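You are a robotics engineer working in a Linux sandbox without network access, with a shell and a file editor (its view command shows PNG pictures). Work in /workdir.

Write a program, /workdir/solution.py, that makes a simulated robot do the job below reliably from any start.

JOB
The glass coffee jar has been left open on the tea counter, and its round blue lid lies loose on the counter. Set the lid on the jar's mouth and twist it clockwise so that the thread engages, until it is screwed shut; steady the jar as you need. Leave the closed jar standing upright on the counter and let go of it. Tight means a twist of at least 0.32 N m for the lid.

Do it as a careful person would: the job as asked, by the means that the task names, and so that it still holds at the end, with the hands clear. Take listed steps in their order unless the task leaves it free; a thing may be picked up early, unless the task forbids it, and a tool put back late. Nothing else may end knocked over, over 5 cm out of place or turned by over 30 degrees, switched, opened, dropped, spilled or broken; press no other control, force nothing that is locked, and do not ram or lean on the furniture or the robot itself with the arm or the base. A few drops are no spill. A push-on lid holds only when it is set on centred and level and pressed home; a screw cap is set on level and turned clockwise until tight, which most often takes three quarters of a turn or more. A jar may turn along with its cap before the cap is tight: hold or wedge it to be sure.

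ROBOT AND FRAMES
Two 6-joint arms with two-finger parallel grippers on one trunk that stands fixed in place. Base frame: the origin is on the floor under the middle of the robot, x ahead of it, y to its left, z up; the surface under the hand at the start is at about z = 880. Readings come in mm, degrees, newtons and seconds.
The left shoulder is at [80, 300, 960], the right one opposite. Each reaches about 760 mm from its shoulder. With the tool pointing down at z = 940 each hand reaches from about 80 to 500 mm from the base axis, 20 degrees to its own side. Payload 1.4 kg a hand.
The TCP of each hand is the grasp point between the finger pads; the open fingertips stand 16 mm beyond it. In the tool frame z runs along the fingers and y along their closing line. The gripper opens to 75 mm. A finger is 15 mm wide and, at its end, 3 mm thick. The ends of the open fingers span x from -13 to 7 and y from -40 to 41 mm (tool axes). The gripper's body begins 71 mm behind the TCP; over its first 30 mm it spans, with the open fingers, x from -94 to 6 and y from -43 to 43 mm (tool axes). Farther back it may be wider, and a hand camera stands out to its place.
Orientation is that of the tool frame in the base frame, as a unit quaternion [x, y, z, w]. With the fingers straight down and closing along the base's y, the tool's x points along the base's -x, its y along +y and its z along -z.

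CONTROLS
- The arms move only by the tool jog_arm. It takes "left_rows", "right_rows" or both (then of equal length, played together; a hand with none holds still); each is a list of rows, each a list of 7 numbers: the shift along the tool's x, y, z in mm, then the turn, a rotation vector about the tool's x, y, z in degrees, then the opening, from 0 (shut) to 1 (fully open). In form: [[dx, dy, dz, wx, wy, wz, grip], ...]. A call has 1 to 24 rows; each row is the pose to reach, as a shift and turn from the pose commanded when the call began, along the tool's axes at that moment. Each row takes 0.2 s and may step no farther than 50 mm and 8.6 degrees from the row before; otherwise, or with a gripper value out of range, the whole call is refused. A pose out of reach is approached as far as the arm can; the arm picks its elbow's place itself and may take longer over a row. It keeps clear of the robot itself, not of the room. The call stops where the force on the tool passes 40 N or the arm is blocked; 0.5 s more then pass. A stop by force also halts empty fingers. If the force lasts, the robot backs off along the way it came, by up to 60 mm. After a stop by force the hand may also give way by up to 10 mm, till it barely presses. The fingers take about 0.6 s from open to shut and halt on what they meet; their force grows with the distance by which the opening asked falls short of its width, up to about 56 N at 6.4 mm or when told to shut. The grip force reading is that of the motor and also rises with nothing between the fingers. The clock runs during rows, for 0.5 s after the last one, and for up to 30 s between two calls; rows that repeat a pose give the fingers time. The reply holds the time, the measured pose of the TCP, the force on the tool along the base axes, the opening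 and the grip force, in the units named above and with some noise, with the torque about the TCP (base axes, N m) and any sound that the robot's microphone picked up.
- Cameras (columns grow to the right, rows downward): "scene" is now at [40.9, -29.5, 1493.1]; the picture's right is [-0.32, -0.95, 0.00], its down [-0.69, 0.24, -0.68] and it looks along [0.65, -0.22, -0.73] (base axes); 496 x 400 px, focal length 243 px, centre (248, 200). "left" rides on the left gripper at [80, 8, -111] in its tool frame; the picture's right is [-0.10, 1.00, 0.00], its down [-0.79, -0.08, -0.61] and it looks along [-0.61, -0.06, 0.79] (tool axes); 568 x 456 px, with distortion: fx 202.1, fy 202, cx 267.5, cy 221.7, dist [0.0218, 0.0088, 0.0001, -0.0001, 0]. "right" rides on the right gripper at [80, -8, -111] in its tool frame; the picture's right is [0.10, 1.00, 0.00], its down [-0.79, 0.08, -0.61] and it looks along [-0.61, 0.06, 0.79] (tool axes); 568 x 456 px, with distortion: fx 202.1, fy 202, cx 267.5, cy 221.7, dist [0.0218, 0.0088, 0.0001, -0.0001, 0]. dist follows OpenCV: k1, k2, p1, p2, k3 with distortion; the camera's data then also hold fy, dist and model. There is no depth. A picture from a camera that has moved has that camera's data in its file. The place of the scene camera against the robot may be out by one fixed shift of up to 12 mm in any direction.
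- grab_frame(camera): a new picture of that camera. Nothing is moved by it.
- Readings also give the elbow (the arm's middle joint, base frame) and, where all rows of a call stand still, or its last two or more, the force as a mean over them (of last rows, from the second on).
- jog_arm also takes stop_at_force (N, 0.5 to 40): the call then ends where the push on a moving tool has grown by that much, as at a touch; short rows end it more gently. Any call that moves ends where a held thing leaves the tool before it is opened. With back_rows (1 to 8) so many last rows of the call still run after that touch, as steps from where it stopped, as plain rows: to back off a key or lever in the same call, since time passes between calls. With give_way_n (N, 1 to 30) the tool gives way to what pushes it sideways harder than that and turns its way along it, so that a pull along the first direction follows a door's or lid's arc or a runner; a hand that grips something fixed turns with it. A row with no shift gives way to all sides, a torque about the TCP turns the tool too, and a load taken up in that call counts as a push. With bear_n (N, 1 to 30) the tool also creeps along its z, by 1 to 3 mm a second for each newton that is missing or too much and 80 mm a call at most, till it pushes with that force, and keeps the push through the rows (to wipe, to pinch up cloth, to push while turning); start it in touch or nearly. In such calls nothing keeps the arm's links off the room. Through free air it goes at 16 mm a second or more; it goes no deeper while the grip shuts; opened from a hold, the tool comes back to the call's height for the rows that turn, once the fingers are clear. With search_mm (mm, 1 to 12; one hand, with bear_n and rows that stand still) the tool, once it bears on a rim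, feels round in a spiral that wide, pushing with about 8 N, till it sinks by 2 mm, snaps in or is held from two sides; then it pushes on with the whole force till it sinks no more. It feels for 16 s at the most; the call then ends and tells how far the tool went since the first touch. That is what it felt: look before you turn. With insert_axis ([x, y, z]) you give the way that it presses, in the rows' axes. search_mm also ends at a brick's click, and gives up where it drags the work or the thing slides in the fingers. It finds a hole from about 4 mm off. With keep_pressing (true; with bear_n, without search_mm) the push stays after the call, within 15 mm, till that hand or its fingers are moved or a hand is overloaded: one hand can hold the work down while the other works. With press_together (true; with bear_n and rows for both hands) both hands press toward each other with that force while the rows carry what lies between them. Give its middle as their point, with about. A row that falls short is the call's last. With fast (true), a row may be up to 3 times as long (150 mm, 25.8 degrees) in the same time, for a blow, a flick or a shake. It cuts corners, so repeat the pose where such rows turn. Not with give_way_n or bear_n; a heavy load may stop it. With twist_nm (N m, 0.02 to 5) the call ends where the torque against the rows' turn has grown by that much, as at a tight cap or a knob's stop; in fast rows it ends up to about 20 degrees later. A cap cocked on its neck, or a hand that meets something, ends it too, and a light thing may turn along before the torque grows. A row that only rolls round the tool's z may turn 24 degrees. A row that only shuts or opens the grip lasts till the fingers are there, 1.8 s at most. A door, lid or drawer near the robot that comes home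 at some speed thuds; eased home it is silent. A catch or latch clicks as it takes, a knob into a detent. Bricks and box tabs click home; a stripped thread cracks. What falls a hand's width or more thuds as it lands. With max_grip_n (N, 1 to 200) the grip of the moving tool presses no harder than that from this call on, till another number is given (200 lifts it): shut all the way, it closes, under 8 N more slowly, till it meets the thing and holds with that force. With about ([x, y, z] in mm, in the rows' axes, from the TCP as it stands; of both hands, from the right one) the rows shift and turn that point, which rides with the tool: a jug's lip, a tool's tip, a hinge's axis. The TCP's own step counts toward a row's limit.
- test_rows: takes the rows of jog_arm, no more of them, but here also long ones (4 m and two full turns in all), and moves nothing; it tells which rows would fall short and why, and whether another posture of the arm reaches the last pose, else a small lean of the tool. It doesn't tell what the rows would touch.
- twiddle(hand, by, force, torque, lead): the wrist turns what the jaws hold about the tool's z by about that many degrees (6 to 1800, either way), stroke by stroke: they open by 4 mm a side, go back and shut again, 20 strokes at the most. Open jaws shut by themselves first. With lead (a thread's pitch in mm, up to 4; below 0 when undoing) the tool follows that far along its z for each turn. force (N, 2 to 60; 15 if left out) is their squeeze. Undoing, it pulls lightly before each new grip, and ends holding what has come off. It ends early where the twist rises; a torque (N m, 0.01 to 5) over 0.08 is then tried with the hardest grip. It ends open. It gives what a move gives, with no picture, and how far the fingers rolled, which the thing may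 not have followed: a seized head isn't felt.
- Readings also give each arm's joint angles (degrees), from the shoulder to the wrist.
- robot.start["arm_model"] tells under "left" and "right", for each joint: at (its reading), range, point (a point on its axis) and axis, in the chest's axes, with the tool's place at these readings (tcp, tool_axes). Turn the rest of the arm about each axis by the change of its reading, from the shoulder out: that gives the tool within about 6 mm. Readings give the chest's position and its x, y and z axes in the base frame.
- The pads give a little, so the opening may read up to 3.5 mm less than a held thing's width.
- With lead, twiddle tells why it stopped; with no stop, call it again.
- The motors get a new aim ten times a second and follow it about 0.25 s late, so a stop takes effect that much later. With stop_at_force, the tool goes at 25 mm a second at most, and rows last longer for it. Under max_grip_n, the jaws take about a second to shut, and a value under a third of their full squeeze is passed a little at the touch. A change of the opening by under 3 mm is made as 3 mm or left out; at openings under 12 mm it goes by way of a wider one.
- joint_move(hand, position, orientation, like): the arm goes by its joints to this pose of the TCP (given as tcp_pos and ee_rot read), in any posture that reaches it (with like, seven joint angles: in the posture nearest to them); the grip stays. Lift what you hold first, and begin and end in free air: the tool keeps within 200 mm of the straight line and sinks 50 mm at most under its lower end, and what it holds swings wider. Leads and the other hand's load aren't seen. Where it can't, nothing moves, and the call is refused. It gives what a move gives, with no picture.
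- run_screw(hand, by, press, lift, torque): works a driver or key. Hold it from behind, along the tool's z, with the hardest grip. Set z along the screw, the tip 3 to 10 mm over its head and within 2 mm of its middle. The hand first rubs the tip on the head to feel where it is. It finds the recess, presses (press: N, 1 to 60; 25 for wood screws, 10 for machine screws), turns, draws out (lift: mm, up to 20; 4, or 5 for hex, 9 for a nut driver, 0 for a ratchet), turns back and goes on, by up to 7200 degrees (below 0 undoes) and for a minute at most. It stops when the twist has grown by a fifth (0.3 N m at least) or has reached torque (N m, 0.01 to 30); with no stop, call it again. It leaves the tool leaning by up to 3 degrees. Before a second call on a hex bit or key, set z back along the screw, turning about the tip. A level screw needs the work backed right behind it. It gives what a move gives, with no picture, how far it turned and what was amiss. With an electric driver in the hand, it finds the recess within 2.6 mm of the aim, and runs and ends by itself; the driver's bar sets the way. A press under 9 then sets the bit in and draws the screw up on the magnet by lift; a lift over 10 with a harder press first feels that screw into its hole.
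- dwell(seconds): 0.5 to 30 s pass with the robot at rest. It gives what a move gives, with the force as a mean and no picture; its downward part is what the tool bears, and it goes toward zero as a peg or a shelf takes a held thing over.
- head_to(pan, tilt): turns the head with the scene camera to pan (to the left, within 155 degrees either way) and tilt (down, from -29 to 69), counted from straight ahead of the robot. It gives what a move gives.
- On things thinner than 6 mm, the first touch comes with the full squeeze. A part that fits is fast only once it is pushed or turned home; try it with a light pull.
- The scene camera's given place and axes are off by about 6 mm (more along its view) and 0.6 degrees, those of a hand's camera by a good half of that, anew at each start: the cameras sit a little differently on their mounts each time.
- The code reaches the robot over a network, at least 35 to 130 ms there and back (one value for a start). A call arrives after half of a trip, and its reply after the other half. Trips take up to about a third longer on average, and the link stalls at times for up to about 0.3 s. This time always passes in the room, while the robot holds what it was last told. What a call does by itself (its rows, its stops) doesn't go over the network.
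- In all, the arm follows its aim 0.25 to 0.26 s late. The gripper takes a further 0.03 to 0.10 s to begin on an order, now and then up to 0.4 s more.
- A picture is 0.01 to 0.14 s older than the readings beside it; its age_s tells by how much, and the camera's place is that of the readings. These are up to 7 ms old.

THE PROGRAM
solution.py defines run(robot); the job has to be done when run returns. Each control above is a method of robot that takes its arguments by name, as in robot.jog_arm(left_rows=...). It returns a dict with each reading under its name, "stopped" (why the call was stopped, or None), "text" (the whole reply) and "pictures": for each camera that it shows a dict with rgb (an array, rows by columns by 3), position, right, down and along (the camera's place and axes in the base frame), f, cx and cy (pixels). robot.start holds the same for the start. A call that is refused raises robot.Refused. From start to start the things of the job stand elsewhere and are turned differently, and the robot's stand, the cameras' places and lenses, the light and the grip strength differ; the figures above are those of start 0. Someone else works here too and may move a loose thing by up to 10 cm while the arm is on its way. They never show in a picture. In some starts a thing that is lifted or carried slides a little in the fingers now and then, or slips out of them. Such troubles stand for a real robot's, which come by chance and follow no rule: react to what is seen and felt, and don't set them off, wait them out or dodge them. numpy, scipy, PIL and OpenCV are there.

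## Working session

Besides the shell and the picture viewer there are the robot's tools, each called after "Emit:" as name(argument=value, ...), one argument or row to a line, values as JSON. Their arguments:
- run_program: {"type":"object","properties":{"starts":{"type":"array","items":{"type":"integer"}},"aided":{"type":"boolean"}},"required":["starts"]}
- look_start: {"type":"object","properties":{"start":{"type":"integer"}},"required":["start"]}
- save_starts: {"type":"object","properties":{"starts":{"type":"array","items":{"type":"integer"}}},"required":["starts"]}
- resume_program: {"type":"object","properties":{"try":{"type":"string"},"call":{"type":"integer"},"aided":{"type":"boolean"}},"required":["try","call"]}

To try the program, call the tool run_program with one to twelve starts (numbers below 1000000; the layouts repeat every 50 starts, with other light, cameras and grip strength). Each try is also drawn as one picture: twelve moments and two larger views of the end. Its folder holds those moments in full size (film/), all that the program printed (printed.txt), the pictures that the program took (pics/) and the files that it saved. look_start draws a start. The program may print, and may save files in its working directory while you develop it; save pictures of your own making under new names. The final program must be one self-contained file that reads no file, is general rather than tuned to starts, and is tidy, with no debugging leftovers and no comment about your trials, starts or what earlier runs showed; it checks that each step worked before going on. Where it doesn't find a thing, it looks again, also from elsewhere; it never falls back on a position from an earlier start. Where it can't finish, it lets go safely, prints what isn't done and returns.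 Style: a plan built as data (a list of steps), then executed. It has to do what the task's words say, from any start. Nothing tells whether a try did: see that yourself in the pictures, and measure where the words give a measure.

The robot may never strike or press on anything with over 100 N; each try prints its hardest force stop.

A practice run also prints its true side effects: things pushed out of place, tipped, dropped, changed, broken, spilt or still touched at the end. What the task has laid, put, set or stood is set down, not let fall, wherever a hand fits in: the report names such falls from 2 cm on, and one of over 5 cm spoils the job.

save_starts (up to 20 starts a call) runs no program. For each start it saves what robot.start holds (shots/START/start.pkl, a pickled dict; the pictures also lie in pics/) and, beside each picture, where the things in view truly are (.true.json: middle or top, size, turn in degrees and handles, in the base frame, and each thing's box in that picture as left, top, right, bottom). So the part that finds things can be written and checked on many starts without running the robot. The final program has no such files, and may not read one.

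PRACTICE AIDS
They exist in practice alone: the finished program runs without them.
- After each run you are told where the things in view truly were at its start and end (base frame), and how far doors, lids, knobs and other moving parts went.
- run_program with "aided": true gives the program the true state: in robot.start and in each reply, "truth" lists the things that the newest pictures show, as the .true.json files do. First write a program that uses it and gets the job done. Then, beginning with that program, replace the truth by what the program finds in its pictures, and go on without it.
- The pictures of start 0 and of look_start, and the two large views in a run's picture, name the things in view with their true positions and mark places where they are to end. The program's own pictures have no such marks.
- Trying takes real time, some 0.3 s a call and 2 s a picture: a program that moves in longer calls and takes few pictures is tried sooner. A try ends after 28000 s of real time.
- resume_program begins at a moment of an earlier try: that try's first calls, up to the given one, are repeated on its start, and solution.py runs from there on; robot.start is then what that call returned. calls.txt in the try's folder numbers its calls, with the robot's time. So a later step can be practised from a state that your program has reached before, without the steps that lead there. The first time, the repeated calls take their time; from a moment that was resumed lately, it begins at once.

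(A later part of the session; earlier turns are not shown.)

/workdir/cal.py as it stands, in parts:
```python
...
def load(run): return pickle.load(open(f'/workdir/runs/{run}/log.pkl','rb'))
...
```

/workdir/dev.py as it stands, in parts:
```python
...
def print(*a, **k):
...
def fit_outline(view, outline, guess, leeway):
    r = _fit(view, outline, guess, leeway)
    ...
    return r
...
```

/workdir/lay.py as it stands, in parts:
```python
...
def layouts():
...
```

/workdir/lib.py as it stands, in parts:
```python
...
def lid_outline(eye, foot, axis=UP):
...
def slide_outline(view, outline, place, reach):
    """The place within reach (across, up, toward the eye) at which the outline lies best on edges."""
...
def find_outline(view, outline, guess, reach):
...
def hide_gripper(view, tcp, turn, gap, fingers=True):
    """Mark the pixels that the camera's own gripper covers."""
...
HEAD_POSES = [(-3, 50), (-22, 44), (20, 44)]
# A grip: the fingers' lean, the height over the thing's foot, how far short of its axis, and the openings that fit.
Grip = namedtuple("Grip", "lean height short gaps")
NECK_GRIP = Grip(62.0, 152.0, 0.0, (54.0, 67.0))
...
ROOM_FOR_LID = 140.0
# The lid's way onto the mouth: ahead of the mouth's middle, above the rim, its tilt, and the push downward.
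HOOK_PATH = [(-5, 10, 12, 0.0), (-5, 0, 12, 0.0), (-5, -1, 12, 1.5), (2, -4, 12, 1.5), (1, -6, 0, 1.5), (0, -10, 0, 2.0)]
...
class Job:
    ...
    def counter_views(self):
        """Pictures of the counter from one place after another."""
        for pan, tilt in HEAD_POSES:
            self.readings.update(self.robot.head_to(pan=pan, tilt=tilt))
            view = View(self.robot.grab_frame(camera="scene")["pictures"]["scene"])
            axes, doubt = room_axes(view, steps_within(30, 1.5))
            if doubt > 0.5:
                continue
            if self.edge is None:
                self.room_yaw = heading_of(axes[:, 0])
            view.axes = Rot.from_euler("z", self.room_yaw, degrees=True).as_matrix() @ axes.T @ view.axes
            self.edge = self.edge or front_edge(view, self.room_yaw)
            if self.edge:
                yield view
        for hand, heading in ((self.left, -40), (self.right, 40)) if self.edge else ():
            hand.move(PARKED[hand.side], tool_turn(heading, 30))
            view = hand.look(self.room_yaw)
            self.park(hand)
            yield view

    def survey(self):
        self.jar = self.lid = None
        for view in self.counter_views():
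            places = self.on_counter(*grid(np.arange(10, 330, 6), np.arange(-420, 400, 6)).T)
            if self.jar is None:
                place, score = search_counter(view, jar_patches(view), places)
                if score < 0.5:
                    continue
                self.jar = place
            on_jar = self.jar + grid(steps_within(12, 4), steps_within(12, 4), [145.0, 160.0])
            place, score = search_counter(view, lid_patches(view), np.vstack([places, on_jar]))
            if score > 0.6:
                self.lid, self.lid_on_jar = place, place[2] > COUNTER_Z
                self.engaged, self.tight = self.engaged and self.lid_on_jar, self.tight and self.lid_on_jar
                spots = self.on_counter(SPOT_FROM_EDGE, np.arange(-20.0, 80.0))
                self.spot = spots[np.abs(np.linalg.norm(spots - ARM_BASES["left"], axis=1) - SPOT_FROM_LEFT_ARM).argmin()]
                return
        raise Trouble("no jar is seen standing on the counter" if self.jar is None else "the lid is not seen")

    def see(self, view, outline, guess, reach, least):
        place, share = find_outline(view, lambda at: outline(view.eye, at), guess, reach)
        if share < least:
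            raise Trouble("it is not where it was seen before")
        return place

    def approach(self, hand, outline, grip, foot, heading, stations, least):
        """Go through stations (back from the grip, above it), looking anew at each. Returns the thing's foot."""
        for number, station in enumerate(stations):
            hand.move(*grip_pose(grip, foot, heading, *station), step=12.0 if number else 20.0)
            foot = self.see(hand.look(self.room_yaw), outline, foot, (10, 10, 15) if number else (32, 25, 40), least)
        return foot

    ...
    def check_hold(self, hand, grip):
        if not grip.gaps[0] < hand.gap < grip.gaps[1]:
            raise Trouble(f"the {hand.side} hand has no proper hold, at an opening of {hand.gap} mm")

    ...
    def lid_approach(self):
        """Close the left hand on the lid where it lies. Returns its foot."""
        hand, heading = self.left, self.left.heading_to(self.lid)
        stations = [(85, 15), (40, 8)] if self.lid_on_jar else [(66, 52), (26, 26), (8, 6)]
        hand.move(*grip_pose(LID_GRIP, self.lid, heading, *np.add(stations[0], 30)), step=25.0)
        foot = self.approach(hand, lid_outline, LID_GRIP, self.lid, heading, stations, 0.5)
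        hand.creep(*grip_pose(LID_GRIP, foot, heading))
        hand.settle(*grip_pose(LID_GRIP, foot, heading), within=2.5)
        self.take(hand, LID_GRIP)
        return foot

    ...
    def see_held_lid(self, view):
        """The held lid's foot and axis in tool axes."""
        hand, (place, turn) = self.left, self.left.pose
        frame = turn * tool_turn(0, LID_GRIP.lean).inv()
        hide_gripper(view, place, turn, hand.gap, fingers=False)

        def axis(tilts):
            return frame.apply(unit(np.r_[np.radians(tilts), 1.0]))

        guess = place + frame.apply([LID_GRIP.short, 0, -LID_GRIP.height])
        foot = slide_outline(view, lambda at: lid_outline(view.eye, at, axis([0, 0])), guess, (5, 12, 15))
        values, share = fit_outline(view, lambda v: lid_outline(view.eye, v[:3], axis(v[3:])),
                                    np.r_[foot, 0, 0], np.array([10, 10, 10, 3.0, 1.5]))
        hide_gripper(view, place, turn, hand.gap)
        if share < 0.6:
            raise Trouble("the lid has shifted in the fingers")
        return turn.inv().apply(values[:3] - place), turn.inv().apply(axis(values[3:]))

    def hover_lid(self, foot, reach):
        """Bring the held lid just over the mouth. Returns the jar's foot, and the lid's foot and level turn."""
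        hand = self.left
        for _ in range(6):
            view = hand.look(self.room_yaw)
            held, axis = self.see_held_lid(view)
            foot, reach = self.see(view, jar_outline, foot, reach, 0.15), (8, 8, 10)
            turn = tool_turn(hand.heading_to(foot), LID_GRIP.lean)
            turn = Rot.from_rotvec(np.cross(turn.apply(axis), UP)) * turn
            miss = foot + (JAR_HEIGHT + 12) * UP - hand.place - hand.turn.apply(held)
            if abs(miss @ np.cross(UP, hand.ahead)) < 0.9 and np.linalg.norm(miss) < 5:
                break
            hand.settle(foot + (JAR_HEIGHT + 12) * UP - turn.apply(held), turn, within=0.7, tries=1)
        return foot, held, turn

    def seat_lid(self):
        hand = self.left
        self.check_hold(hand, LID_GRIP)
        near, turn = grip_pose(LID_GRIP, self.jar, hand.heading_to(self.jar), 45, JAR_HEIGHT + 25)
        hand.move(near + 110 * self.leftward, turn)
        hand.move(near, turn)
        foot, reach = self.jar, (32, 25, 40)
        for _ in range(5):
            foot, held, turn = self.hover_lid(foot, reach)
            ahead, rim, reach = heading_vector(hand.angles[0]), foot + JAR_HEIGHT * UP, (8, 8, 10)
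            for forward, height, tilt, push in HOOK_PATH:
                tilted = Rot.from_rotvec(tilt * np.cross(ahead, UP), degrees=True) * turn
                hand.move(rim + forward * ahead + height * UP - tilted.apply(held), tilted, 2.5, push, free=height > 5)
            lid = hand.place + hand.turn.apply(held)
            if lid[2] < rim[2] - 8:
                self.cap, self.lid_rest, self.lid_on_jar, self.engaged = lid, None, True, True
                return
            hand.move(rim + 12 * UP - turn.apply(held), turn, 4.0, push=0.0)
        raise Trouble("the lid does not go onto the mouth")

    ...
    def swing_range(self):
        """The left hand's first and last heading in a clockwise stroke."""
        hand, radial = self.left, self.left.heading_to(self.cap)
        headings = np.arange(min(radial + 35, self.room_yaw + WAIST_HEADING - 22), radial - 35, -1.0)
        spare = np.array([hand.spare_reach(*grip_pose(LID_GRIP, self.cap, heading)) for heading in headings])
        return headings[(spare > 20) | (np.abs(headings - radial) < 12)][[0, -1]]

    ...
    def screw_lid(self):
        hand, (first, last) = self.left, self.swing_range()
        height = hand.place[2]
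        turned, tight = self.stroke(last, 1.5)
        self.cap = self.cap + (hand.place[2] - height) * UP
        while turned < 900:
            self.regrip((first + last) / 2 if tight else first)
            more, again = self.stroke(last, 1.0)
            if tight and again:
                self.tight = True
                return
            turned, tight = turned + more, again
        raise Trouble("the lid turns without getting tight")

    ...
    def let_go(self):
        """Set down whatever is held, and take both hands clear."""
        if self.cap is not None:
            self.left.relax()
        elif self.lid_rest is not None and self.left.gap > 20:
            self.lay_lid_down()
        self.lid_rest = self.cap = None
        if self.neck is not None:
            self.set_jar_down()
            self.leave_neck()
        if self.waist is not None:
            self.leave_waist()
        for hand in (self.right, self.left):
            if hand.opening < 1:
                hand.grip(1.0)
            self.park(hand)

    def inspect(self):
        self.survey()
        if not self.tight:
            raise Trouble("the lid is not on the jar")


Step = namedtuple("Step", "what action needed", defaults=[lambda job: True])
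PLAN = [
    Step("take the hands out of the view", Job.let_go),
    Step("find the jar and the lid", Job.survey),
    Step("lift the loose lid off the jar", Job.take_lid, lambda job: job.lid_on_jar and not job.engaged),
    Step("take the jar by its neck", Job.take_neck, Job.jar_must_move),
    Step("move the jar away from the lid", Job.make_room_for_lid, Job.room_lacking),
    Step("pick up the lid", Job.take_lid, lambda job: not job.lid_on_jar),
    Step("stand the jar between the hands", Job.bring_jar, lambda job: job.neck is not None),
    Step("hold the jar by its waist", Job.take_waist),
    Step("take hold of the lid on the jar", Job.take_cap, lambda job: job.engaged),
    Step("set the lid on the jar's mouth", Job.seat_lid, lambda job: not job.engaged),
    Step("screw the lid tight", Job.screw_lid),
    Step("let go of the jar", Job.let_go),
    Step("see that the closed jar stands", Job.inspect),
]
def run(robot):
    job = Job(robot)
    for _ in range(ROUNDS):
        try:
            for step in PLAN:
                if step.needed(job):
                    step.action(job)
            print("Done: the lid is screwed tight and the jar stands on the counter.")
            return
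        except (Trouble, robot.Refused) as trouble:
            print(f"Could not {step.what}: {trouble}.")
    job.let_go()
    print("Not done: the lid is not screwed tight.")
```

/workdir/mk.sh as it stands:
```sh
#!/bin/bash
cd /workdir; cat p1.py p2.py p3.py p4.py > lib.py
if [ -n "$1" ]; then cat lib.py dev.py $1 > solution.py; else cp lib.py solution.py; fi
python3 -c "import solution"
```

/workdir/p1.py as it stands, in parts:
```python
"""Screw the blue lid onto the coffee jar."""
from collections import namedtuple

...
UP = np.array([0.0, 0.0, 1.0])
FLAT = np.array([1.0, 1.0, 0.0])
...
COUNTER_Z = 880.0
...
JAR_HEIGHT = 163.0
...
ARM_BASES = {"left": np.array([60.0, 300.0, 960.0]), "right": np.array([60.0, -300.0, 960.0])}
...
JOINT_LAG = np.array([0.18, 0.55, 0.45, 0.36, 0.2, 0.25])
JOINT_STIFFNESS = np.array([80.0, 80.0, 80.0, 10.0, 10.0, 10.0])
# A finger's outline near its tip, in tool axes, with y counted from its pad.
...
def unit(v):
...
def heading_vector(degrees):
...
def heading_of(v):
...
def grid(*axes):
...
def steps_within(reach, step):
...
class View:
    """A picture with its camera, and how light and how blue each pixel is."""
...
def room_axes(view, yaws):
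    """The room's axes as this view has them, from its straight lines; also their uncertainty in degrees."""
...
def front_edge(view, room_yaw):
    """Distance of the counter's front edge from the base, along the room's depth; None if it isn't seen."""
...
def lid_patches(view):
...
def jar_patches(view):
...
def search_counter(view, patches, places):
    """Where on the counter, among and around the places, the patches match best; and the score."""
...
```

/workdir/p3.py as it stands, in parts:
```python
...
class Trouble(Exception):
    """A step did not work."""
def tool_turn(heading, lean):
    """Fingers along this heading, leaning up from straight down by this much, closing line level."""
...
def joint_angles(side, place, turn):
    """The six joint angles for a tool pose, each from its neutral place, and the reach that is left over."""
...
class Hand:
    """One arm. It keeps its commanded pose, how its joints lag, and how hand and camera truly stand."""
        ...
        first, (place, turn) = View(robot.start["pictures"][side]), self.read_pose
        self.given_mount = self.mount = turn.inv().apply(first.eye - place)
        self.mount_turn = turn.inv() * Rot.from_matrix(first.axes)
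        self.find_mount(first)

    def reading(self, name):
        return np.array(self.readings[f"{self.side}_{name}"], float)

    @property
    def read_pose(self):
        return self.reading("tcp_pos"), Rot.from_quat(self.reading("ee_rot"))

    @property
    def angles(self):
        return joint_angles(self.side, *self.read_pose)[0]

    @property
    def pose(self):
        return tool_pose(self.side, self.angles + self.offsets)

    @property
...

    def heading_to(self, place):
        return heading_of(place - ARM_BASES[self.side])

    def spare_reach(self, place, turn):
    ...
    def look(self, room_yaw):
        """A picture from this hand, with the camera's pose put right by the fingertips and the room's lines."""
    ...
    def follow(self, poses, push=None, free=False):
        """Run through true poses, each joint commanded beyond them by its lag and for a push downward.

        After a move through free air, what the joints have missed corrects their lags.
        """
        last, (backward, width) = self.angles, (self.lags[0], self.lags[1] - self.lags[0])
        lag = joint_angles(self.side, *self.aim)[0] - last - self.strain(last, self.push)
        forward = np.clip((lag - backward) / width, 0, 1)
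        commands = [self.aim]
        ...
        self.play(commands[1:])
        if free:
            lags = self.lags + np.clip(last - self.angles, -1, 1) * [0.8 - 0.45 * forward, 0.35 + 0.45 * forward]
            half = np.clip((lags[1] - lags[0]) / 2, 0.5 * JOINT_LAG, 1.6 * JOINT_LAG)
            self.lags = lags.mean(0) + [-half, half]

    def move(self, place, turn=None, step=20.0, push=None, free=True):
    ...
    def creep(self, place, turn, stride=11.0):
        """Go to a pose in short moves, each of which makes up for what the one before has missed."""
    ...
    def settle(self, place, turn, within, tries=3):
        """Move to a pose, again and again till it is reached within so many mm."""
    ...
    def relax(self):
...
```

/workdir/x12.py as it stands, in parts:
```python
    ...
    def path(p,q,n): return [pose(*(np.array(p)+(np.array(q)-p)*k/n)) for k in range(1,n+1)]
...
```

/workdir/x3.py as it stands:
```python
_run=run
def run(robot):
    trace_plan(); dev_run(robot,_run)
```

```bash
cd /workdir; python3 - <<'E'
import glob,re,pickle,numpy as np
from collections import defaultdict
E=defaultdict(list)
for d in sorted(glob.glob('runs/02[012]_start*')):
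    M=pickle.load(open(d+'/moves.pkl','rb'))
    s=int(d.split('start')[1])
    if not M[0]['truth']: continue
    j0=np.array(M[0]['truth']['coffee jar']['centre']); l0=np.array(M[0]['truth']['lid']['centre'])
    tn=[m for m in M if m['step']=='take_neck']; tl=[m for m in M if m['step']=='take_lid']
    print(s,'jar',np.array(tn[1]['truth']['coffee jar']['centre'])-j0,'lid',np.array(tl[3]['truth']['lid']['centre'])-l0,'total %.0f'%np.linalg.norm(np.array(M[-1]['truth']['coffee jar']['centre'])-j0),end=' | ')
    if s in(21,19): continue
    import os
    f=d+'/trace.txt' if os.path.exists(d+'/trace.txt') else d+'/printed.txt'
    for l in open(f):
        if l.startswith('STEP'): st=l.split()[1]
        m=re.match(r'\s+mv (\d+) (\w) (\d+) (\w) p\S+ \[.*?\] h\S+ err \[(.*?)\] (\S+)',l)
        if m: E[st,m[2],m[4]].append((round(float(np.linalg.norm([float(x) for x in m[5].split()])),1),float(m[6]),s))
print()
for k,v in E.items(): print(k,len(v),'max err',sorted(v)[-3:],'max ang',max(x[1] for x in v))
E
```

```text
0 jar [0. 0. 0.] lid [0. 0. 0.] total 97 | 1 jar [0. 0. 0.] lid [0. 0. 0.] total 101 | 2 jar [0. 0. 0.] lid [0. 0. 0.] total 280 | 3 jar [0. 0. 0.] lid [0. 0. 0.] total 157 | 10 jar [0. 0. 0.] lid [0. 0. 0.] total 212 | 11 jar [0. 0. 0.] lid [0. 0. 0.] total 287 | 12 jar [0. 0. 0.] lid [0. 0. 0.] total 31 | 13 jar [0. 0. 0.] lid [0. 0. 0.] total 44 | 14 jar [0. 0. 0.] lid [0. 0. 0.] total 121 | 15 jar [0. 0. 0.] lid [0. 0. 0.] total 114 | 4 jar [0. 0. 0.] lid [0. 0. 0.] total 258 | 5 jar [0. 0. 0.] lid [0. 0. 0.] total 104 | 6 jar [0. 0. 0.] lid [0. 0. 0.] total 85 | 7 jar [0. 0. 0.] lid [0. 0. 0.] total 65 | 8 jar [0. 0. 0.] lid [0. 0. 0.] total 297 | 9 jar [0. 0. 0.] lid [0. 0. 0.] total 191 | 16 jar [0. 0. 0.] lid [0. 0. 0.] total 115 | 17 jar [0. 0. 0.]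 lid [0. 0. 0.] total 338 | 18 jar [0. 0. 0.] lid [0. 0. 0.] total 193 | 19 jar [0. 0. 0.] lid [0. 0. 0.] total 152623 | 20 jar [0. 0. 0.] lid [0. 0. 0.] total 91 | 21 jar [0. 0. 0.] lid [0. 0. 0.] total 111 | 22 jar [0. 0. 0.] lid [0. 0. 0.] total 67 | 23 jar [0. 0. 0.] lid [0. 0. 0.] total 158 | 24 jar [0. 0. 0.] lid [0. 0. 0.] total 80 | 25 jar [0. 0. 0.] lid [0. 0. 0.] total 212 | 26 jar [0. 0. 0.] lid [0. 0. 0.] total 239 | 27 jar [0. 0. 0.] lid [0. 0. 0.] total 136 | 
('let_go', 'r', 'F') 148 max err [(6.7, 1.0, 9), (6.8, 1.2, 5), (7.2, 1.1, 8)] max ang 1.2
('let_go', 'l', 'F') 120 max err [(5.6, 0.8, 2), (5.8, 0.5, 11), (6.8, 0.7, 2)] max ang 0.8
('take_neck', 'r', 'F') 160 max err [(4.4, 0.6, 8), (4.9, 0.7, 2), (5.7, 0.9, 14)] max ang 0.9
('make_room_for_lid', 'r', 'F') 37 max err [(8.8, 1.3, 24), (9.3, 1.1, 27), (9.9, 1.0, 20)] max ang 1.4
('make_room_for_lid', 'r', 'c') 20 max err [(3.1, 0.8, 3), (3.7, 0.4, 0), (4.1, 0.6, 1)] max ang 0.8
('take_lid', 'l', 'F') 246 max err [(9.9, 0.9, 18), (10.0, 1.3, 14), (10.1, 0.8, 26)] max ang 1.3
('bring_jar', 'r', 'F') 105 max err [(13.3, 0.9, 11), (15.4, 0.2, 11), (16.9, 0.3, 11)] max ang 1.8
('bring_jar', 'r', 'c') 52 max err [(9.2, 1.5, 5), (9.3, 1.5, 13), (10.2, 1.8, 4)] max ang 1.8
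('take_waist', 'r', 'F') 238 max err [(5.4, 0.5, 5), (5.4, 0.9, 18), (5.5, 1.0, 10)] max ang 1.0
('seat_lid', 'l', 'F') 136 max err [(5.6, 0.5, 26), (6.0, 0.7, 5), (6.1, 1.2, 14)] max ang 1.2
('seat_lid', 'l', 'c') 130 max err [(10.6, 1.0, 20), (11.1, 2.2, 13), (11.5, 1.3, 22)] max ang 2.2
('screw_lid', 'l', 'c') 1067 max err [(7.4, 1.2, 5), (7.6, 1.1, 27), (7.6, 1.3, 5)] max ang 5.0
('screw_lid', 'l', 'F') 140 max err [(3.7, 0.5, 11), (3.9, 0.6, 1), (5.8, 0.6, 5)] max ang 0.7
('let_go', 'l', 'c') 36 max err [(3.6, 0.5, 14), (3.9, 0.3, 11), (6.9, 0.9, 2)] max ang 0.9
('let_go', 'r', 'c') 12 max err [(14.3, 3.0, 14), (19.1, 3.4, 3), (20.2, 3.6, 14)] max ang 3.6
```

```bash
cd /workdir
python3 - <<'E'
import glob,pickle,numpy as np
np.set_printoptions(precision=2,suppress=True,linewidth=200)
LM=[]
for d in sorted(glob.glob('runs/02[12]_start*')):
    M=pickle.load(open(d+'/moves.pkl','rb')); s=int(d.split('start')[1])
    if s in(19,21): continue
    LM+= [m['lags'].mean(0) for m in M]
    sc=[m for m in M if m['step']=='screw_lid']
    if s in (24,26,10,13,27,7):
        rel=np.unwrap([m['truth']['lid']['yaw']-m['truth']['coffee jar']['yaw'] for m in sc],period=360)
        print(s,' '.join('%s%d:%.2f/%.2f'%('|' if m['rd']['left_finger_gap']>70 else '',rel[0]-r,m['rd']['left_moment'][2],-m['rd']['right_moment'][2]) for m,r in list(zip(sc,rel))[-20:]))
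LM=np.array(LM); print(LM.min(0),LM.max(0))
E
```

```text
10 253:0.15/-0.01 264:0.16/0.09 269:0.15/0.01 269:0.09/-0.05 |269:0.00/0.07 |269:-0.07/0.04 268:-0.05/0.08 272:0.13/0.01 279:0.30/0.16 283:0.42/0.25 286:0.42/0.33 290:0.54/0.38 293:0.64/0.45 293:0.29/0.35 |294:0.06/0.06 |294:0.06/0.05 293:0.15/0.16 294:0.55/0.43 298:0.56/0.44 300:1.01/0.80
13 188:0.13/0.10 199:0.10/0.13 210:0.11/0.05 222:0.10/-0.04 232:0.08/0.12 234:0.08/-0.03 235:0.02/-0.02 |235:0.00/0.01 |234:-0.02/0.02 234:-0.01/-0.03 238:0.11/0.05 246:0.17/0.10 256:0.57/0.41 258:0.56/0.39 262:0.63/0.45 262:0.14/0.22 |262:0.09/-0.05 |262:0.01/0.03 262:0.16/0.07 264:0.61/0.46
7 210:0.11/0.12 221:0.09/0.05 232:0.04/0.09 235:0.05/0.06 235:0.11/0.04 |235:0.00/-0.00 |235:-0.05/0.10 235:-0.08/0.07 239:0.12/0.03 246:0.08/-0.03 257:0.09/0.08 268:0.10/0.07 279:0.21/0.10 289:0.42/0.30 293:0.64/0.43 293:0.08/0.13 |293:0.04/0.06 |293:-0.02/0.10 292:-0.02/0.02 294:0.62/0.51
24 213:0.11/0.09 221:0.05/0.08 221:0.02/0.02 |221:0.00/0.08 |221:-0.09/0.06 221:-0.05/-0.05 224:0.06/0.03 232:0.10/-0.02 243:0.13/0.11 253:0.35/0.15 256:0.45/0.28 260:0.61/0.37 263:0.57/0.39 267:0.58/0.38 267:1.23/0.96 267:0.25/0.37 |267:0.05/0.10 |267:-0.10/0.11 267:-0.04/0.03 267:0.75/0.53
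26 207:0.06/0.06 212:0.17/0.06 212:0.10/0.04 |212:-0.04/0.04 |212:0.02/0.04 212:-0.07/-0.00 215:0.10/0.06 223:0.06/0.03 234:0.10/0.02 244:0.21/0.13 254:0.50/0.36 258:0.56/0.40 261:0.61/0.39 265:0.65/0.46 265:0.19/0.15 |265:-0.01/0.08 |265:-0.03/0.11 265:-0.01/0.04 266:0.58/0.42 267:1.04/0.76
27 213:-0.06/-0.07 215:0.14/0.11 223:0.09/-0.04 234:0.09/-0.01 245:0.13/0.11 256:0.20/0.17 265:0.38/0.28 269:0.48/0.35 271:0.51/0.44 271:0.10/0.13 |271:0.02/0.09 |271:-0.07/0.06 270:-0.02/0.02 272:0.56/0.40 275:0.62/0.42 275:0.07/0.18 |275:0.01/0.02 |275:0.06/0.08 275:0.04/0.11 277:0.62/0.47
[-0.38 -1.39 -1.98 -1.02 -0.71 -0.35] [0.76 1.3  0.86 0.87 0.77 0.82]
```

```bash
cd /workdir && cp p4.py p4_v2.py && cp p3.py p3_v2.py && python3 - <<'E'
s=open('p3.py').read()
s=s.replace('''        After a move through free air, what the joints have missed corrects their lags.
''','''        After a move through free air, what the joints have missed corrects their lags; a wide miss ends the step.
''')
s=s.replace('''        if free:
            lags = self.lags + np.clip(last - self.angles, -1, 1) * [0.8 - 0.45 * forward, 0.35 + 0.45 * forward]
            half = np.clip((lags[1] - lags[0]) / 2, 0.5 * JOINT_LAG, 1.6 * JOINT_LAG)
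            self.lags = lags.mean(0) + [-half, half]
''','''        if not free:
            return
        if np.linalg.norm(poses[-1][0] - self.place) > WIDE_MISS:
            self.relax()
            raise Trouble(f"the {self.side} hand does not get to where it was sent")
        lags = self.lags + np.clip(last - self.angles, -1, 1) * [0.8 - 0.45 * forward, 0.35 + 0.45 * forward]
        half = np.clip((lags[1] - lags[0]) / 2, 0.5 * JOINT_LAG, 1.6 * JOINT_LAG)
        self.lags = np.clip(lags.mean(0), -JOINT_SAG, JOINT_SAG) + [-half, half]
''')
s=s.replace('''    def heading_to(self, place):''','''    @property
    def holding(self):
        return self.opening == 0 and self.gap > 20

    def heading_to(self, place):''')
open('p3.py','w').write(s)
s=open('p1.py').read()
s=s.replace('''JOINT_STIFFNESS =''','''JOINT_SAG = np.array([0.9, 2.0, 2.0, 1.4, 1.0, 1.0])  # at the most
WIDE_MISS = 22.0
JOINT_STIFFNESS =''')
open('p1.py','w').write(s)
E
cat > p4.py <<'E'


# ---------------------------------------------------------------- the job

PARKED = {"left": np.array([330.0, 330.0, 1060.0]), "right": np.array([330.0, -330.0, 1060.0])}
HEAD_POSES = [(-3, 50), (-22, 44), (20, 44)]
# A grip: the fingers' lean, the height over the thing's foot, how far short of its axis, and the openings that fit.
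Grip = namedtuple("Grip", "lean height short gaps")
NECK_GRIP = Grip(62.0, 152.0, 0.0, (54.0, 67.0))
WAIST_GRIP = Grip(90.0, 60.0, 7.0, (69.5, 74.7))
LID_GRIP = Grip(52.0, 18.5, 4.0, (61.0, 67.0))
WAIST_HEADING = 25.0
EASY_REACH, TIGHT_REACH = 35.0, 22.0
JAR_WEIGHT = 4.5
CARRY_HEIGHT, HOVER_HEIGHT = 13.0, JAR_HEIGHT + 12
# A flat hand's camera hangs below the counter's top, so it has to stay outside of the edge.
CAMERA_SETBACK = 122.0
# The jar is closed at a spot where the right camera clears the edge and the left hand can swing round the lid.
SPOT_FROM_EDGE, SPOT_FROM_LEFT_ARM = 58.0, 545.0
ROOM_FOR_LID = 140.0
FAR_FROM_HOME = 180.0
# The lid's way onto the mouth: ahead of the mouth's middle, above the rim, its tilt, and the push downward.
HOOK_PATH = [(-5, 10, 12, 0.0), (-5, 0, 12, 0.0), (-5, -1, 12, 1.5), (2, -4, 12, 1.5), (1, -6, 0, 1.5), (0, -10, 0, 2.0)]
TIGHT_TWIST = 0.45
LEAST_TURN, MOST_TURN = 150.0, 900.0
LOOSE, ENGAGED, TIGHT = "loose", "on the thread but not tight", "screwed tight"
ROUNDS = 10


def grip_pose(grip, foot, heading, back=0.0, above=0.0):
    return foot + (grip.height + above) * UP - (grip.short + back) * heading_vector(heading), tool_turn(heading, grip.lean)


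def reach_left_over(hand, grip, foot):
    return hand.spare_reach(*grip_pose(grip, foot, hand.heading_to(foot)))


def lean_to_reach(hand, grip, start, goal, flattest):
    """The grip, as much flatter as it takes to hold a thing with its foot at the start and at the goal."""
    while grip.lean < flattest and min(reach_left_over(hand, grip, foot) for foot in (start, goal)) < EASY_REACH:
        grip = grip._replace(lean=grip.lean + 2)
    if reach_left_over(hand, grip, start) < 0:
        raise Trouble("it is out of reach")
    return grip


class Job:
    def __init__(self, robot):
        self.robot, self.readings = robot, dict(robot.start)
        self.left, self.right = (Hand(robot, side, self.readings) for side in ("left", "right"))
        self.head_poses = deque(HEAD_POSES)
        self.room_yaw = self.edge = None
        self.jar = self.lid = None  # their feet, as the head sees them
        self.home = self.spot = None  # where the jar stood at first, and where it is closed
        self.lid_on_jar, self.thread, self.turned = False, LOOSE, 0.0
        self.neck_grip, self.lid_grip = NECK_GRIP, LID_GRIP
        self.neck = self.waist = None  # the jar's foot, while the right hand is round its neck or its waist
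        self.lid_rest = self.cap = None  # the held lid's foot: where it can be laid down, or where it sits on the jar

    @property
    def closed(self):
        return self.lid_on_jar and self.thread == TIGHT

    # ---- finding things

    @property
    def inward(self):
        return heading_vector(self.room_yaw)

    @property
    def leftward(self):
        return heading_vector(self.room_yaw + 90)

    def on_counter(self, depth, sideways):
        return (np.multiply.outer(self.edge + depth, self.inward) + np.multiply.outer(sideways, self.leftward)
                + COUNTER_Z * UP)

    def counter_views(self):
        """Pictures of the counter from one place after another."""
        for pan, tilt in self.head_poses:
            self.readings.update(self.robot.head_to(pan=pan, tilt=tilt))
            view = View(self.robot.grab_frame(camera="scene")["pictures"]["scene"])
            axes, doubt = room_axes(view, steps_within(30, 1.5))
            if doubt > 0.5:
                continue
            if self.edge is None:
                self.room_yaw = heading_of(axes[:, 0])
            view.axes = Rot.from_euler("z", self.room_yaw, degrees=True).as_matrix() @ axes.T @ view.axes
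            self.edge = self.edge or front_edge(view, self.room_yaw)
            if self.edge:
                yield view
        for hand, heading in ((self.left, -40), (self.right, 40)) if self.edge else ():
            hand.move(PARKED[hand.side], tool_turn(heading, 30))
            view = hand.look(self.room_yaw)
            self.park(hand)
            yield view

    def survey(self):
        self.jar = self.lid = None
        for view in self.counter_views():
            places = self.on_counter(*grid(np.arange(10, 330, 6), np.arange(-420, 400, 6)).T)
            if self.jar is None:
                place, score = search_counter(view, jar_patches(view), places)
                if score < 0.5:
                    continue
                self.jar = place
            on_jar = self.jar + grid(steps_within(12, 4), steps_within(12, 4), [145.0, 160.0])
            place, score = search_counter(view, lid_patches(view), np.vstack([places, on_jar]))
            if score > 0.6:
                self.lid, self.lid_on_jar = place, place[2] > COUNTER_Z
                self.home = self.jar if self.home is None else self.home
                spots = self.on_counter(SPOT_FROM_EDGE, np.arange(-20.0, 100.0))
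                self.spot = min(spots, key=lambda at: abs(np.linalg.norm(at - ARM_BASES["left"]) - SPOT_FROM_LEFT_ARM))
                return
        raise Trouble("no jar is seen standing on the counter" if self.jar is None else "the lid is not seen")

    def see(self, view, outline, guess, reach, least):
        place, share = find_outline(view, lambda at: outline(view.eye, at), guess, reach)
        if share < least:
            self.head_poses.rotate(-1)
            raise Trouble("it is not where it was seen before")
        return place

    def approach(self, hand, outline, grip, foot, heading, stations, least):
        """Go through stations (back from the grip, above it), looking anew at each. Returns the thing's foot."""
        for number, station in enumerate(stations):
            hand.move(*grip_pose(grip, foot, heading, *station), step=12.0 if number else 20.0)
            foot = self.see(hand.look(self.room_yaw), outline, foot, (10, 10, 15) if number else (32, 25, 40), least)
        return foot

    def take(self, hand, grip):
        hand.grip(0.0)
        self.check_hold(hand, grip)

    def check_hold(self, hand, grip):
        if not grip.gaps[0] < hand.gap < grip.gaps[1]:
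            raise Trouble(f"the {hand.side} hand has no proper hold, at an opening of {hand.gap} mm")

    # ---- the jar

    def room_lacking(self):
        return 0.0 if self.lid_on_jar else max(ROOM_FOR_LID - (self.lid - self.jar) @ self.leftward, 0.0)

    def jar_must_move(self):
        return not self.closed and (self.room_lacking() or np.linalg.norm(self.spot - self.jar) > 15)

    def jar_far_from_home(self):
        return np.linalg.norm(self.home - self.jar) > FAR_FROM_HOME

    def take_neck(self):
        hand, heading = self.right, self.right.heading_to(self.jar)
        self.neck_grip = lean_to_reach(hand, NECK_GRIP, self.jar + 25 * UP, self.spot + 25 * UP, 86.0)
        self.neck = self.approach(hand, jar_outline, self.neck_grip, self.jar, heading, [(130, 0), (60, 0)], 0.25)
        hand.creep(*grip_pose(self.neck_grip, self.neck, heading), stride=22.0)
        self.take(hand, self.neck_grip)

    def carry_jar(self, goal):
        hand, start, end = self.right, self.neck, self.neck + goal - self.jar
        for foot, step in ((start, 2.5), (end, 10.0)):
            pose = grip_pose(self.neck_grip, foot, hand.heading_to(foot), above=CARRY_HEIGHT)
            hand.move(*pose, step, push=-JAR_WEIGHT)
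            hand.settle(*pose, within=5.0)
        self.jar, self.neck = goal, end
        self.check_hold(hand, self.neck_grip)
        self.set_jar_down()

    def set_jar_down(self):
        hand = self.right
        hand.move(hand.place * FLAT + (self.neck[2] + NECK_GRIP.height) * UP, step=2.5, free=False)
        hand.relax()

    def make_room_for_lid(self):
        self.carry_jar(self.jar - (self.room_lacking() + 15) * self.leftward)

    def bring_jar(self):
        self.carry_jar(self.spot)
        self.leave_neck()

    def put_jar_back(self):
        self.carry_jar(self.on_counter(SPOT_FROM_EDGE + 10, self.home @ self.leftward))
        self.leave_neck()

    def leave_neck(self):
        hand, top, self.neck = self.right, self.neck[2] + JAR_HEIGHT, None
        if hand.gap < 20:
            hand.move(hand.place * FLAT + max(hand.place[2], top + 45) * UP, tool_turn(heading_of(hand.ahead), 62),
                      step=8.0, push=0.0, free=False)
        hand.grip(1.0)
        hand.move(hand.place - 100 * hand.ahead, step=12.0)

    def take_waist(self):
        hand, heading = self.right, self.room_yaw + WAIST_HEADING
        foot = self.approach(hand, jar_outline, WAIST_GRIP, self.jar, heading, [(110, 90), (70, 65)], 0.25)
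        hand.move(*grip_pose(WAIST_GRIP, foot, heading, back=60), step=10.0)
        self.waist = foot
        hand.creep(*grip_pose(WAIST_GRIP, foot, heading, back=40))
        hand.creep(*grip_pose(WAIST_GRIP, foot, heading))
        self.take(hand, WAIST_GRIP)

    def leave_waist(self):
        hand, self.waist = self.right, None
        hand.grip(1.0)
        hand.move(hand.place - 70 * hand.ahead, step=6.0)

    # ---- the lid

    def close_on_lid(self):
        """Close the left hand on the lid where it lies. Returns its foot."""
        hand, heading = self.left, self.left.heading_to(self.lid)
        from_edge = (self.lid @ self.inward - self.edge) / (heading_vector(heading) @ self.inward)
        flattest = 66.0 if self.lid_on_jar or from_edge < CAMERA_SETBACK else LID_GRIP.lean
        grip = self.lid_grip = lean_to_reach(hand, LID_GRIP, self.lid, self.spot + HOVER_HEIGHT * UP, flattest)
        stations = np.array([(66, 52), (26, 26), (8, 6)]) + [0, 1.5 * (grip.lean - LID_GRIP.lean)]
        hand.move(*grip_pose(grip, self.lid, heading, *stations[0] + 30), step=25.0)
        foot = self.approach(hand, lid_outline, grip, self.lid, heading, stations, 0.5)
        hand.creep(*grip_pose(grip, foot, heading))
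        hand.settle(*grip_pose(grip, foot, heading), within=2.5)
        self.take(hand, grip)
        return foot

    def take_lid(self):
        hand = self.left
        foot = self.close_on_lid()
        self.thread, self.turned = LOOSE, 0.0
        self.lid_rest = self.on_counter(85, self.spot @ self.leftward + 190) + (foot - self.lid) * UP
        hand.move(hand.place + (30 if self.lid_on_jar else CARRY_HEIGHT) * UP, step=5.0)
        self.carry_lid_aside()
        self.check_hold(hand, LID_GRIP)

    def lid_grip_too_steep(self):
        return (self.lid_rest is not None and self.lid_grip.lean == LID_GRIP.lean
                and reach_left_over(self.left, self.lid_grip, self.spot + HOVER_HEIGHT * UP) < TIGHT_REACH)

    def retake_lid(self):
        self.lay_lid_down()
        self.left.grip(1.0)
        self.take_lid()

    def carry_lid_aside(self):
        hand = self.left
        place, turn = grip_pose(self.lid_grip, self.lid_rest, hand.heading_to(self.lid_rest), above=CARRY_HEIGHT)
        if hand.place[2] > place[2] + 60:
            hand.move(hand.place * FLAT + (place[2] + JAR_HEIGHT + 10) * UP, step=10.0, push=0.0, free=False)
            hand.move(place + (JAR_HEIGHT + 10) * UP - 30 * hand.ahead, turn)
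        hand.move(place, turn, step=15.0)

    def lay_lid_down(self):
        hand = self.left
        self.carry_lid_aside()
        hand.move(hand.place - CARRY_HEIGHT * UP, step=3.0, push=1.0, free=False)
        hand.relax()
        self.lid, self.lid_on_jar, self.lid_rest = self.lid_rest * FLAT + COUNTER_Z * UP, False, None

    def see_held_lid(self, view):
        """The held lid's foot and axis in tool axes."""
        hand, (place, turn) = self.left, self.left.pose
        frame = turn * tool_turn(0, self.lid_grip.lean).inv()
        hide_gripper(view, place, turn, hand.gap, fingers=False)

        def axis(tilts):
            return frame.apply(unit(np.r_[np.radians(tilts), 1.0]))

        guess = place + frame.apply([LID_GRIP.short, 0, -LID_GRIP.height])
        foot = slide_outline(view, lambda at: lid_outline(view.eye, at, axis([0, 0])), guess, (5, 12, 15))
        values, share = fit_outline(view, lambda v: lid_outline(view.eye, v[:3], axis(v[3:])),
                                    np.r_[foot, 0, 0], np.array([10, 10, 10, 3.0, 1.5]))
        hide_gripper(view, place, turn, hand.gap)
        if share < 0.5:
            raise Trouble("the lid has shifted in the fingers")
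        return turn.inv().apply(values[:3] - place), turn.inv().apply(axis(values[3:]))

    def hover_lid(self, foot, reach):
        """Bring the held lid just over the mouth. Returns the jar's foot, and the lid's foot and level turn."""
        hand = self.left
        for _ in range(6):
            view = hand.look(self.room_yaw)
            held, axis = self.see_held_lid(view)
            foot, reach = self.see(view, jar_outline, foot, reach, 0.15), (8, 8, 10)
            turn = tool_turn(hand.heading_to(foot), self.lid_grip.lean)
            turn = Rot.from_rotvec(np.cross(turn.apply(axis), UP)) * turn
            miss = foot + HOVER_HEIGHT * UP - hand.place - hand.turn.apply(held)
            if abs(miss @ np.cross(UP, hand.ahead)) < 0.9 and np.linalg.norm(miss) < 5:
                break
            hand.settle(foot + HOVER_HEIGHT * UP - turn.apply(held), turn, within=0.7, tries=1)
        return foot, held, turn

    def seat_lid(self):
        hand = self.left
        self.check_hold(hand, LID_GRIP)
        near, turn = grip_pose(self.lid_grip, self.waist, hand.heading_to(self.waist), 45, HOVER_HEIGHT + 13)
        hand.move(near + 110 * self.leftward + 50 * self.inward, turn)
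        hand.move(near, turn)
        foot, reach = self.waist, (32, 25, 40)
        for _ in range(5):
            foot, held, turn = self.hover_lid(foot, reach)
            ahead, rim, reach = heading_vector(hand.angles[0]), foot + JAR_HEIGHT * UP, (8, 8, 10)
            for forward, height, tilt, push in HOOK_PATH:
                tilted = Rot.from_rotvec(tilt * np.cross(ahead, UP), degrees=True) * turn
                hand.move(rim + forward * ahead + height * UP - tilted.apply(held), tilted, 2.5, push, free=height > 5)
            self.check_hold(hand, LID_GRIP)
            lid = hand.place + hand.turn.apply(held)
            if lid[2] < rim[2] - 8:
                self.cap, self.lid_rest, self.lid_on_jar, self.thread = lid, None, True, ENGAGED
                return
            hand.move(foot + HOVER_HEIGHT * UP - turn.apply(held), turn, 4.0, push=0.0)
        raise Trouble("the lid does not go onto the mouth")

    def take_cap(self):
        self.cap = self.close_on_lid()

    def swing_range(self):
        """The left hand's first and last heading in a clockwise stroke."""
        hand, radial = self.left, self.left.heading_to(self.cap)
        headings = np.arange(min(radial + 35, self.room_yaw + WAIST_HEADING - 23), radial - 35, -1.0)
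        spare = np.array([hand.spare_reach(*grip_pose(self.lid_grip, self.cap, heading)) for heading in headings])
        return headings[(spare > TIGHT_REACH) | (np.abs(headings - radial) < 12)][[0, -1]]

    def stroke(self, end, push):
        """Turn the lid clockwise about its axis, up to a heading. Returns whether it got tight."""
        hand, (place, turn) = self.left, self.left.pose
        whole, turned, step = heading_of(hand.ahead) - end, 0.0, 4.0
        while turned < whole - 1:
            angles = np.linspace(turned, min(turned + step, whole), 2 + int(step / 4))[1:]
            spins = [Rot.from_euler("z", -angle, degrees=True) for angle in (*angles, angles[-1])]
            hand.follow([(self.cap + spin.apply(place - self.cap), spin * turn) for spin in spins], push)
            self.turned, turned = self.turned + angles[-1] - turned, angles[-1]
            self.check_hold(hand, LID_GRIP)
            self.check_hold(self.right, WAIST_GRIP)
            twist = (hand.reading("moment")[2] - self.right.reading("moment")[2]) / 2
            if twist > TIGHT_TWIST:
                return True
            step = 3.0 if twist > 0.2 else min(2 * step, 11.0)
        return False

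    def regrip(self, heading):
        hand = self.left
        hand.relax()
        hand.grip(1.0)
        start = heading_of(hand.ahead)
        headings = np.linspace(start, heading, 2 + int(abs(heading - start) / 5))
        hand.follow([grip_pose(self.lid_grip, self.cap, h) for h in (*headings, heading)], free=True)
        self.take(hand, LID_GRIP)

    def screw_lid(self):
        """Turn stroke by stroke, till both hands feel the lid tight, and again so with a fresh grip."""
        hand, (first, last) = self.left, self.swing_range()
        height, limit = hand.place[2], self.turned + MOST_TURN
        tight = self.stroke(last, 1.5)
        self.cap = self.cap + (hand.place[2] - height) * UP
        while self.turned < limit:
            self.regrip((first + last) / 2 if tight else first)
            before, tight = tight, self.stroke(last, 1.0)
            if before and tight:
                if self.turned < LEAST_TURN:
                    raise Trouble("the lid binds before it is screwed home")
                self.thread = TIGHT
                return
        raise Trouble("the lid turns without getting tight")

    # ---- the end

    def park(self, hand):
        if np.linalg.norm(hand.place - PARKED[hand.side]) > 40:
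            hand.move(hand.place - 60 * heading_vector(hand.angles[0] + hand.angles[4]) + 40 * UP, step=12.0, push=0.0)
        hand.move(PARKED[hand.side], tool_turn(0, 45), step=25.0)

    def let_go(self):
        """Set down whatever is held, and take both hands clear."""
        if self.neck is not None:
            if self.right.holding:
                self.set_jar_down()
            self.leave_neck()
        if self.cap is not None:
            self.left.relax()
        elif self.lid_rest is not None and self.left.holding:
            self.lay_lid_down()
        self.lid_rest = self.cap = None
        if self.waist is not None:
            self.leave_waist()
        for hand in (self.right, self.left):
            if hand.holding:
                hand.grip(1.0)
            self.park(hand)
            if hand.opening < 1:
                hand.grip(1.0)

    def inspect(self):
        self.survey()
        if not self.closed:
            raise Trouble("the lid is not on the jar")


Step = namedtuple("Step", "what action needed", defaults=[lambda job: True])
PLAN = [
    Step("take the hands out of the view", Job.let_go),
    Step("find the jar and the lid", Job.survey),
    Step("lift the loose lid off the jar", Job.take_lid, lambda job: job.lid_on_jar and job.thread == LOOSE),
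    Step("take the jar by its neck", Job.take_neck, Job.jar_must_move),
    Step("move the jar away from the lid", Job.make_room_for_lid, Job.room_lacking),
    Step("pick up the lid", Job.take_lid, lambda job: not job.lid_on_jar),
    Step("take the lid anew with a flatter hand", Job.retake_lid, Job.lid_grip_too_steep),
    Step("stand the jar between the hands", Job.bring_jar, lambda job: job.neck is not None),
    Step("hold the jar by its waist", Job.take_waist, lambda job: not job.closed),
    Step("take hold of the lid on the jar", Job.take_cap, lambda job: job.thread == ENGAGED),
    Step("set the lid on the jar's mouth", Job.seat_lid, lambda job: job.thread == LOOSE),
    Step("screw the lid tight", Job.screw_lid, lambda job: job.thread == ENGAGED),
    Step("let go of the jar", Job.let_go),
    Step("see the lid on the jar", Job.inspect),
    Step("take the closed jar", Job.take_neck, Job.jar_far_from_home),
    Step("put the jar back where it stood", Job.put_jar_back, lambda job: job.neck is not None),
    Step("take the hands clear", Job.let_go),
    Step("see that the closed jar stands", Job.inspect),
]


def attempt(job, steps):
    """Do the steps that are needed. Returns the one that failed, or None."""
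    for step in steps:
        try:
            if step.needed(job):
                step.action(job)
        except (Trouble, job.robot.Refused) as trouble:
            print(f"Could not {step.what}: {trouble}.")
            return step
    return None


def run(robot):
    job = Job(robot)
    for _ in range(ROUNDS):
        failed = attempt(job, PLAN)
        if failed is None:
            print("Done: the lid is screwed tight and the jar stands on the counter.")
            return
    attempt(job, [Step("let go safely", Job.let_go)])
    print(f"Not done: could not {failed.what}; the lid is {job.thread}.")
E
sed -i 's/^from collections import namedtuple/from collections import deque, namedtuple/' p1.py && ./mk.sh x3.py && python3 - <<'E'
from lay import *
L=layouts()
class H:
    def __init__(s,side): s.side=side
    heading_to=Hand.heading_to; spare_reach=Hand.spare_reach
cases=[(s,l['yaw'],l['lid']@heading_vector(l['yaw'])-95,l['jar'],l['lid']) for s,l in L.items()]
for yaw in(-7,7):
  for edge in (450,560): cases.append(('x',yaw,edge,(edge+85)*heading_vector(yaw)+10*heading_vector(yaw+90),(edge+95)*heading_vector(yaw)+36*heading_vector(yaw+90)))
for s,yaw,edge,jar,lid in cases:
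    j=Job.__new__(Job); j.room_yaw=yaw; j.edge=edge
    jar=jar*FLAT+880*UP+[5,0,0]; lid=lid*FLAT+880*UP+[5,0,0]
    spots=j.on_counter(SPOT_FROM_EDGE,np.arange(-20.,100)); spot=min(spots,key=lambda at:abs(np.linalg.norm(at-ARM_BASES['left'])-545))
    g=lean_to_reach(H('left'),LID_GRIP,lid,spot+HOVER_HEIGHT*UP,66); n=lean_to_reach(H('right'),NECK_GRIP,jar+25*UP,spot+25*UP,86)
    if g.lean>52 or n.lean>66 or s=='x': print(s,yaw,int(edge),spot[:2].round(),'lid lean',g.lean,'sp %.0f'%reach_left_over(H('left'),g,spot+HOVER_HEIGHT*UP),'neck',n.lean,'waist sp %.0f'%joint_angles('right',*grip_pose(WAIST_GRIP,spot,yaw+25))[1])
E
```

```text
1 -3.0 540 [603.  68.] lid lean 58.0 sp 40 neck 70.0 waist sp 122
2 2.0 534 [589. 120.] lid lean 52.0 sp 40 neck 76.0 waist sp 103
5 0.0 537 [595.  99.] lid lean 54.0 sp 39 neck 74.0 waist sp 111
10 1.0 523 [579. 109.] lid lean 52.0 sp 45 neck 72.0 waist sp 116
11 3.0 553 [605. 131.] lid lean 54.0 sp 39 neck 82.0 waist sp 84
14 2.0 542 [597. 120.] lid lean 54.0 sp 43 neck 78.0 waist sp 97
17 4.0 527 [577. 140.] lid lean 52.0 sp 54 neck 76.0 waist sp 100
19 5.0 510 [562. 103.] lid lean 52.0 sp 56 neck 68.0 waist sp 136
20 7.0 515 [565. 111.] lid lean 52.0 sp 56 neck 70.0 waist sp 130
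21 -6.0 548 [614.  35.] lid lean 62.0 sp 38 neck 68.0 waist sp 130
23 3.0 523 [575. 129.] lid lean 52.0 sp 53 neck 74.0 waist sp 107
26 0.0 520 [578.  99.] lid lean 52.0 sp 43 neck 70.0 waist sp 123
32 -1.0 520 [580.  89.] lid lean 52.0 sp 38 neck 68.0 waist sp 127
33 -7.0 536 [602.  26.] lid lean 62.0 sp 43 neck 64.0 waist sp 144
34 -6.0 527 [593.  37.] lid lean 58.0 sp 37 neck 64.0 waist sp 146
35 4.0 527 [577. 140.] lid lean 52.0 sp 54 neck 76.0 waist sp 100
37 -6.0 540 [605.  36.] lid lean 60.0 sp 36 neck 66.0 waist sp 137
x -7 450 [513.   8.] lid lean 52.0 sp 56 neck 62.0 waist sp 225
x -7 560 [625.  23.] lid lean 66.0 sp 40 neck 70.0 waist sp 127
x 7 450 [507.  42.] lid lean 52.0 sp 73 neck 62.0 waist sp 219
x 7 560 [601. 174.] lid lean 52.0 sp 43 neck 86.0 waist sp 61
```

```bash
cd /workdir && python3 - <<'E'
s=open('p4.py').read()
s=s.replace('''top + 45) * UP, tool_turn(heading_of(hand.ahead), 62),
                      step=8.0, push=0.0, free=False)''','''top + 45) * UP, step=8.0, push=0.0, free=False)''')
s=s.replace('np.arange(-20.0, 100.0)','np.arange(-20.0, 90.0)')
open('p4.py','w').write(s)
E
./mk.sh x3.py
```

```text
(no output)
```

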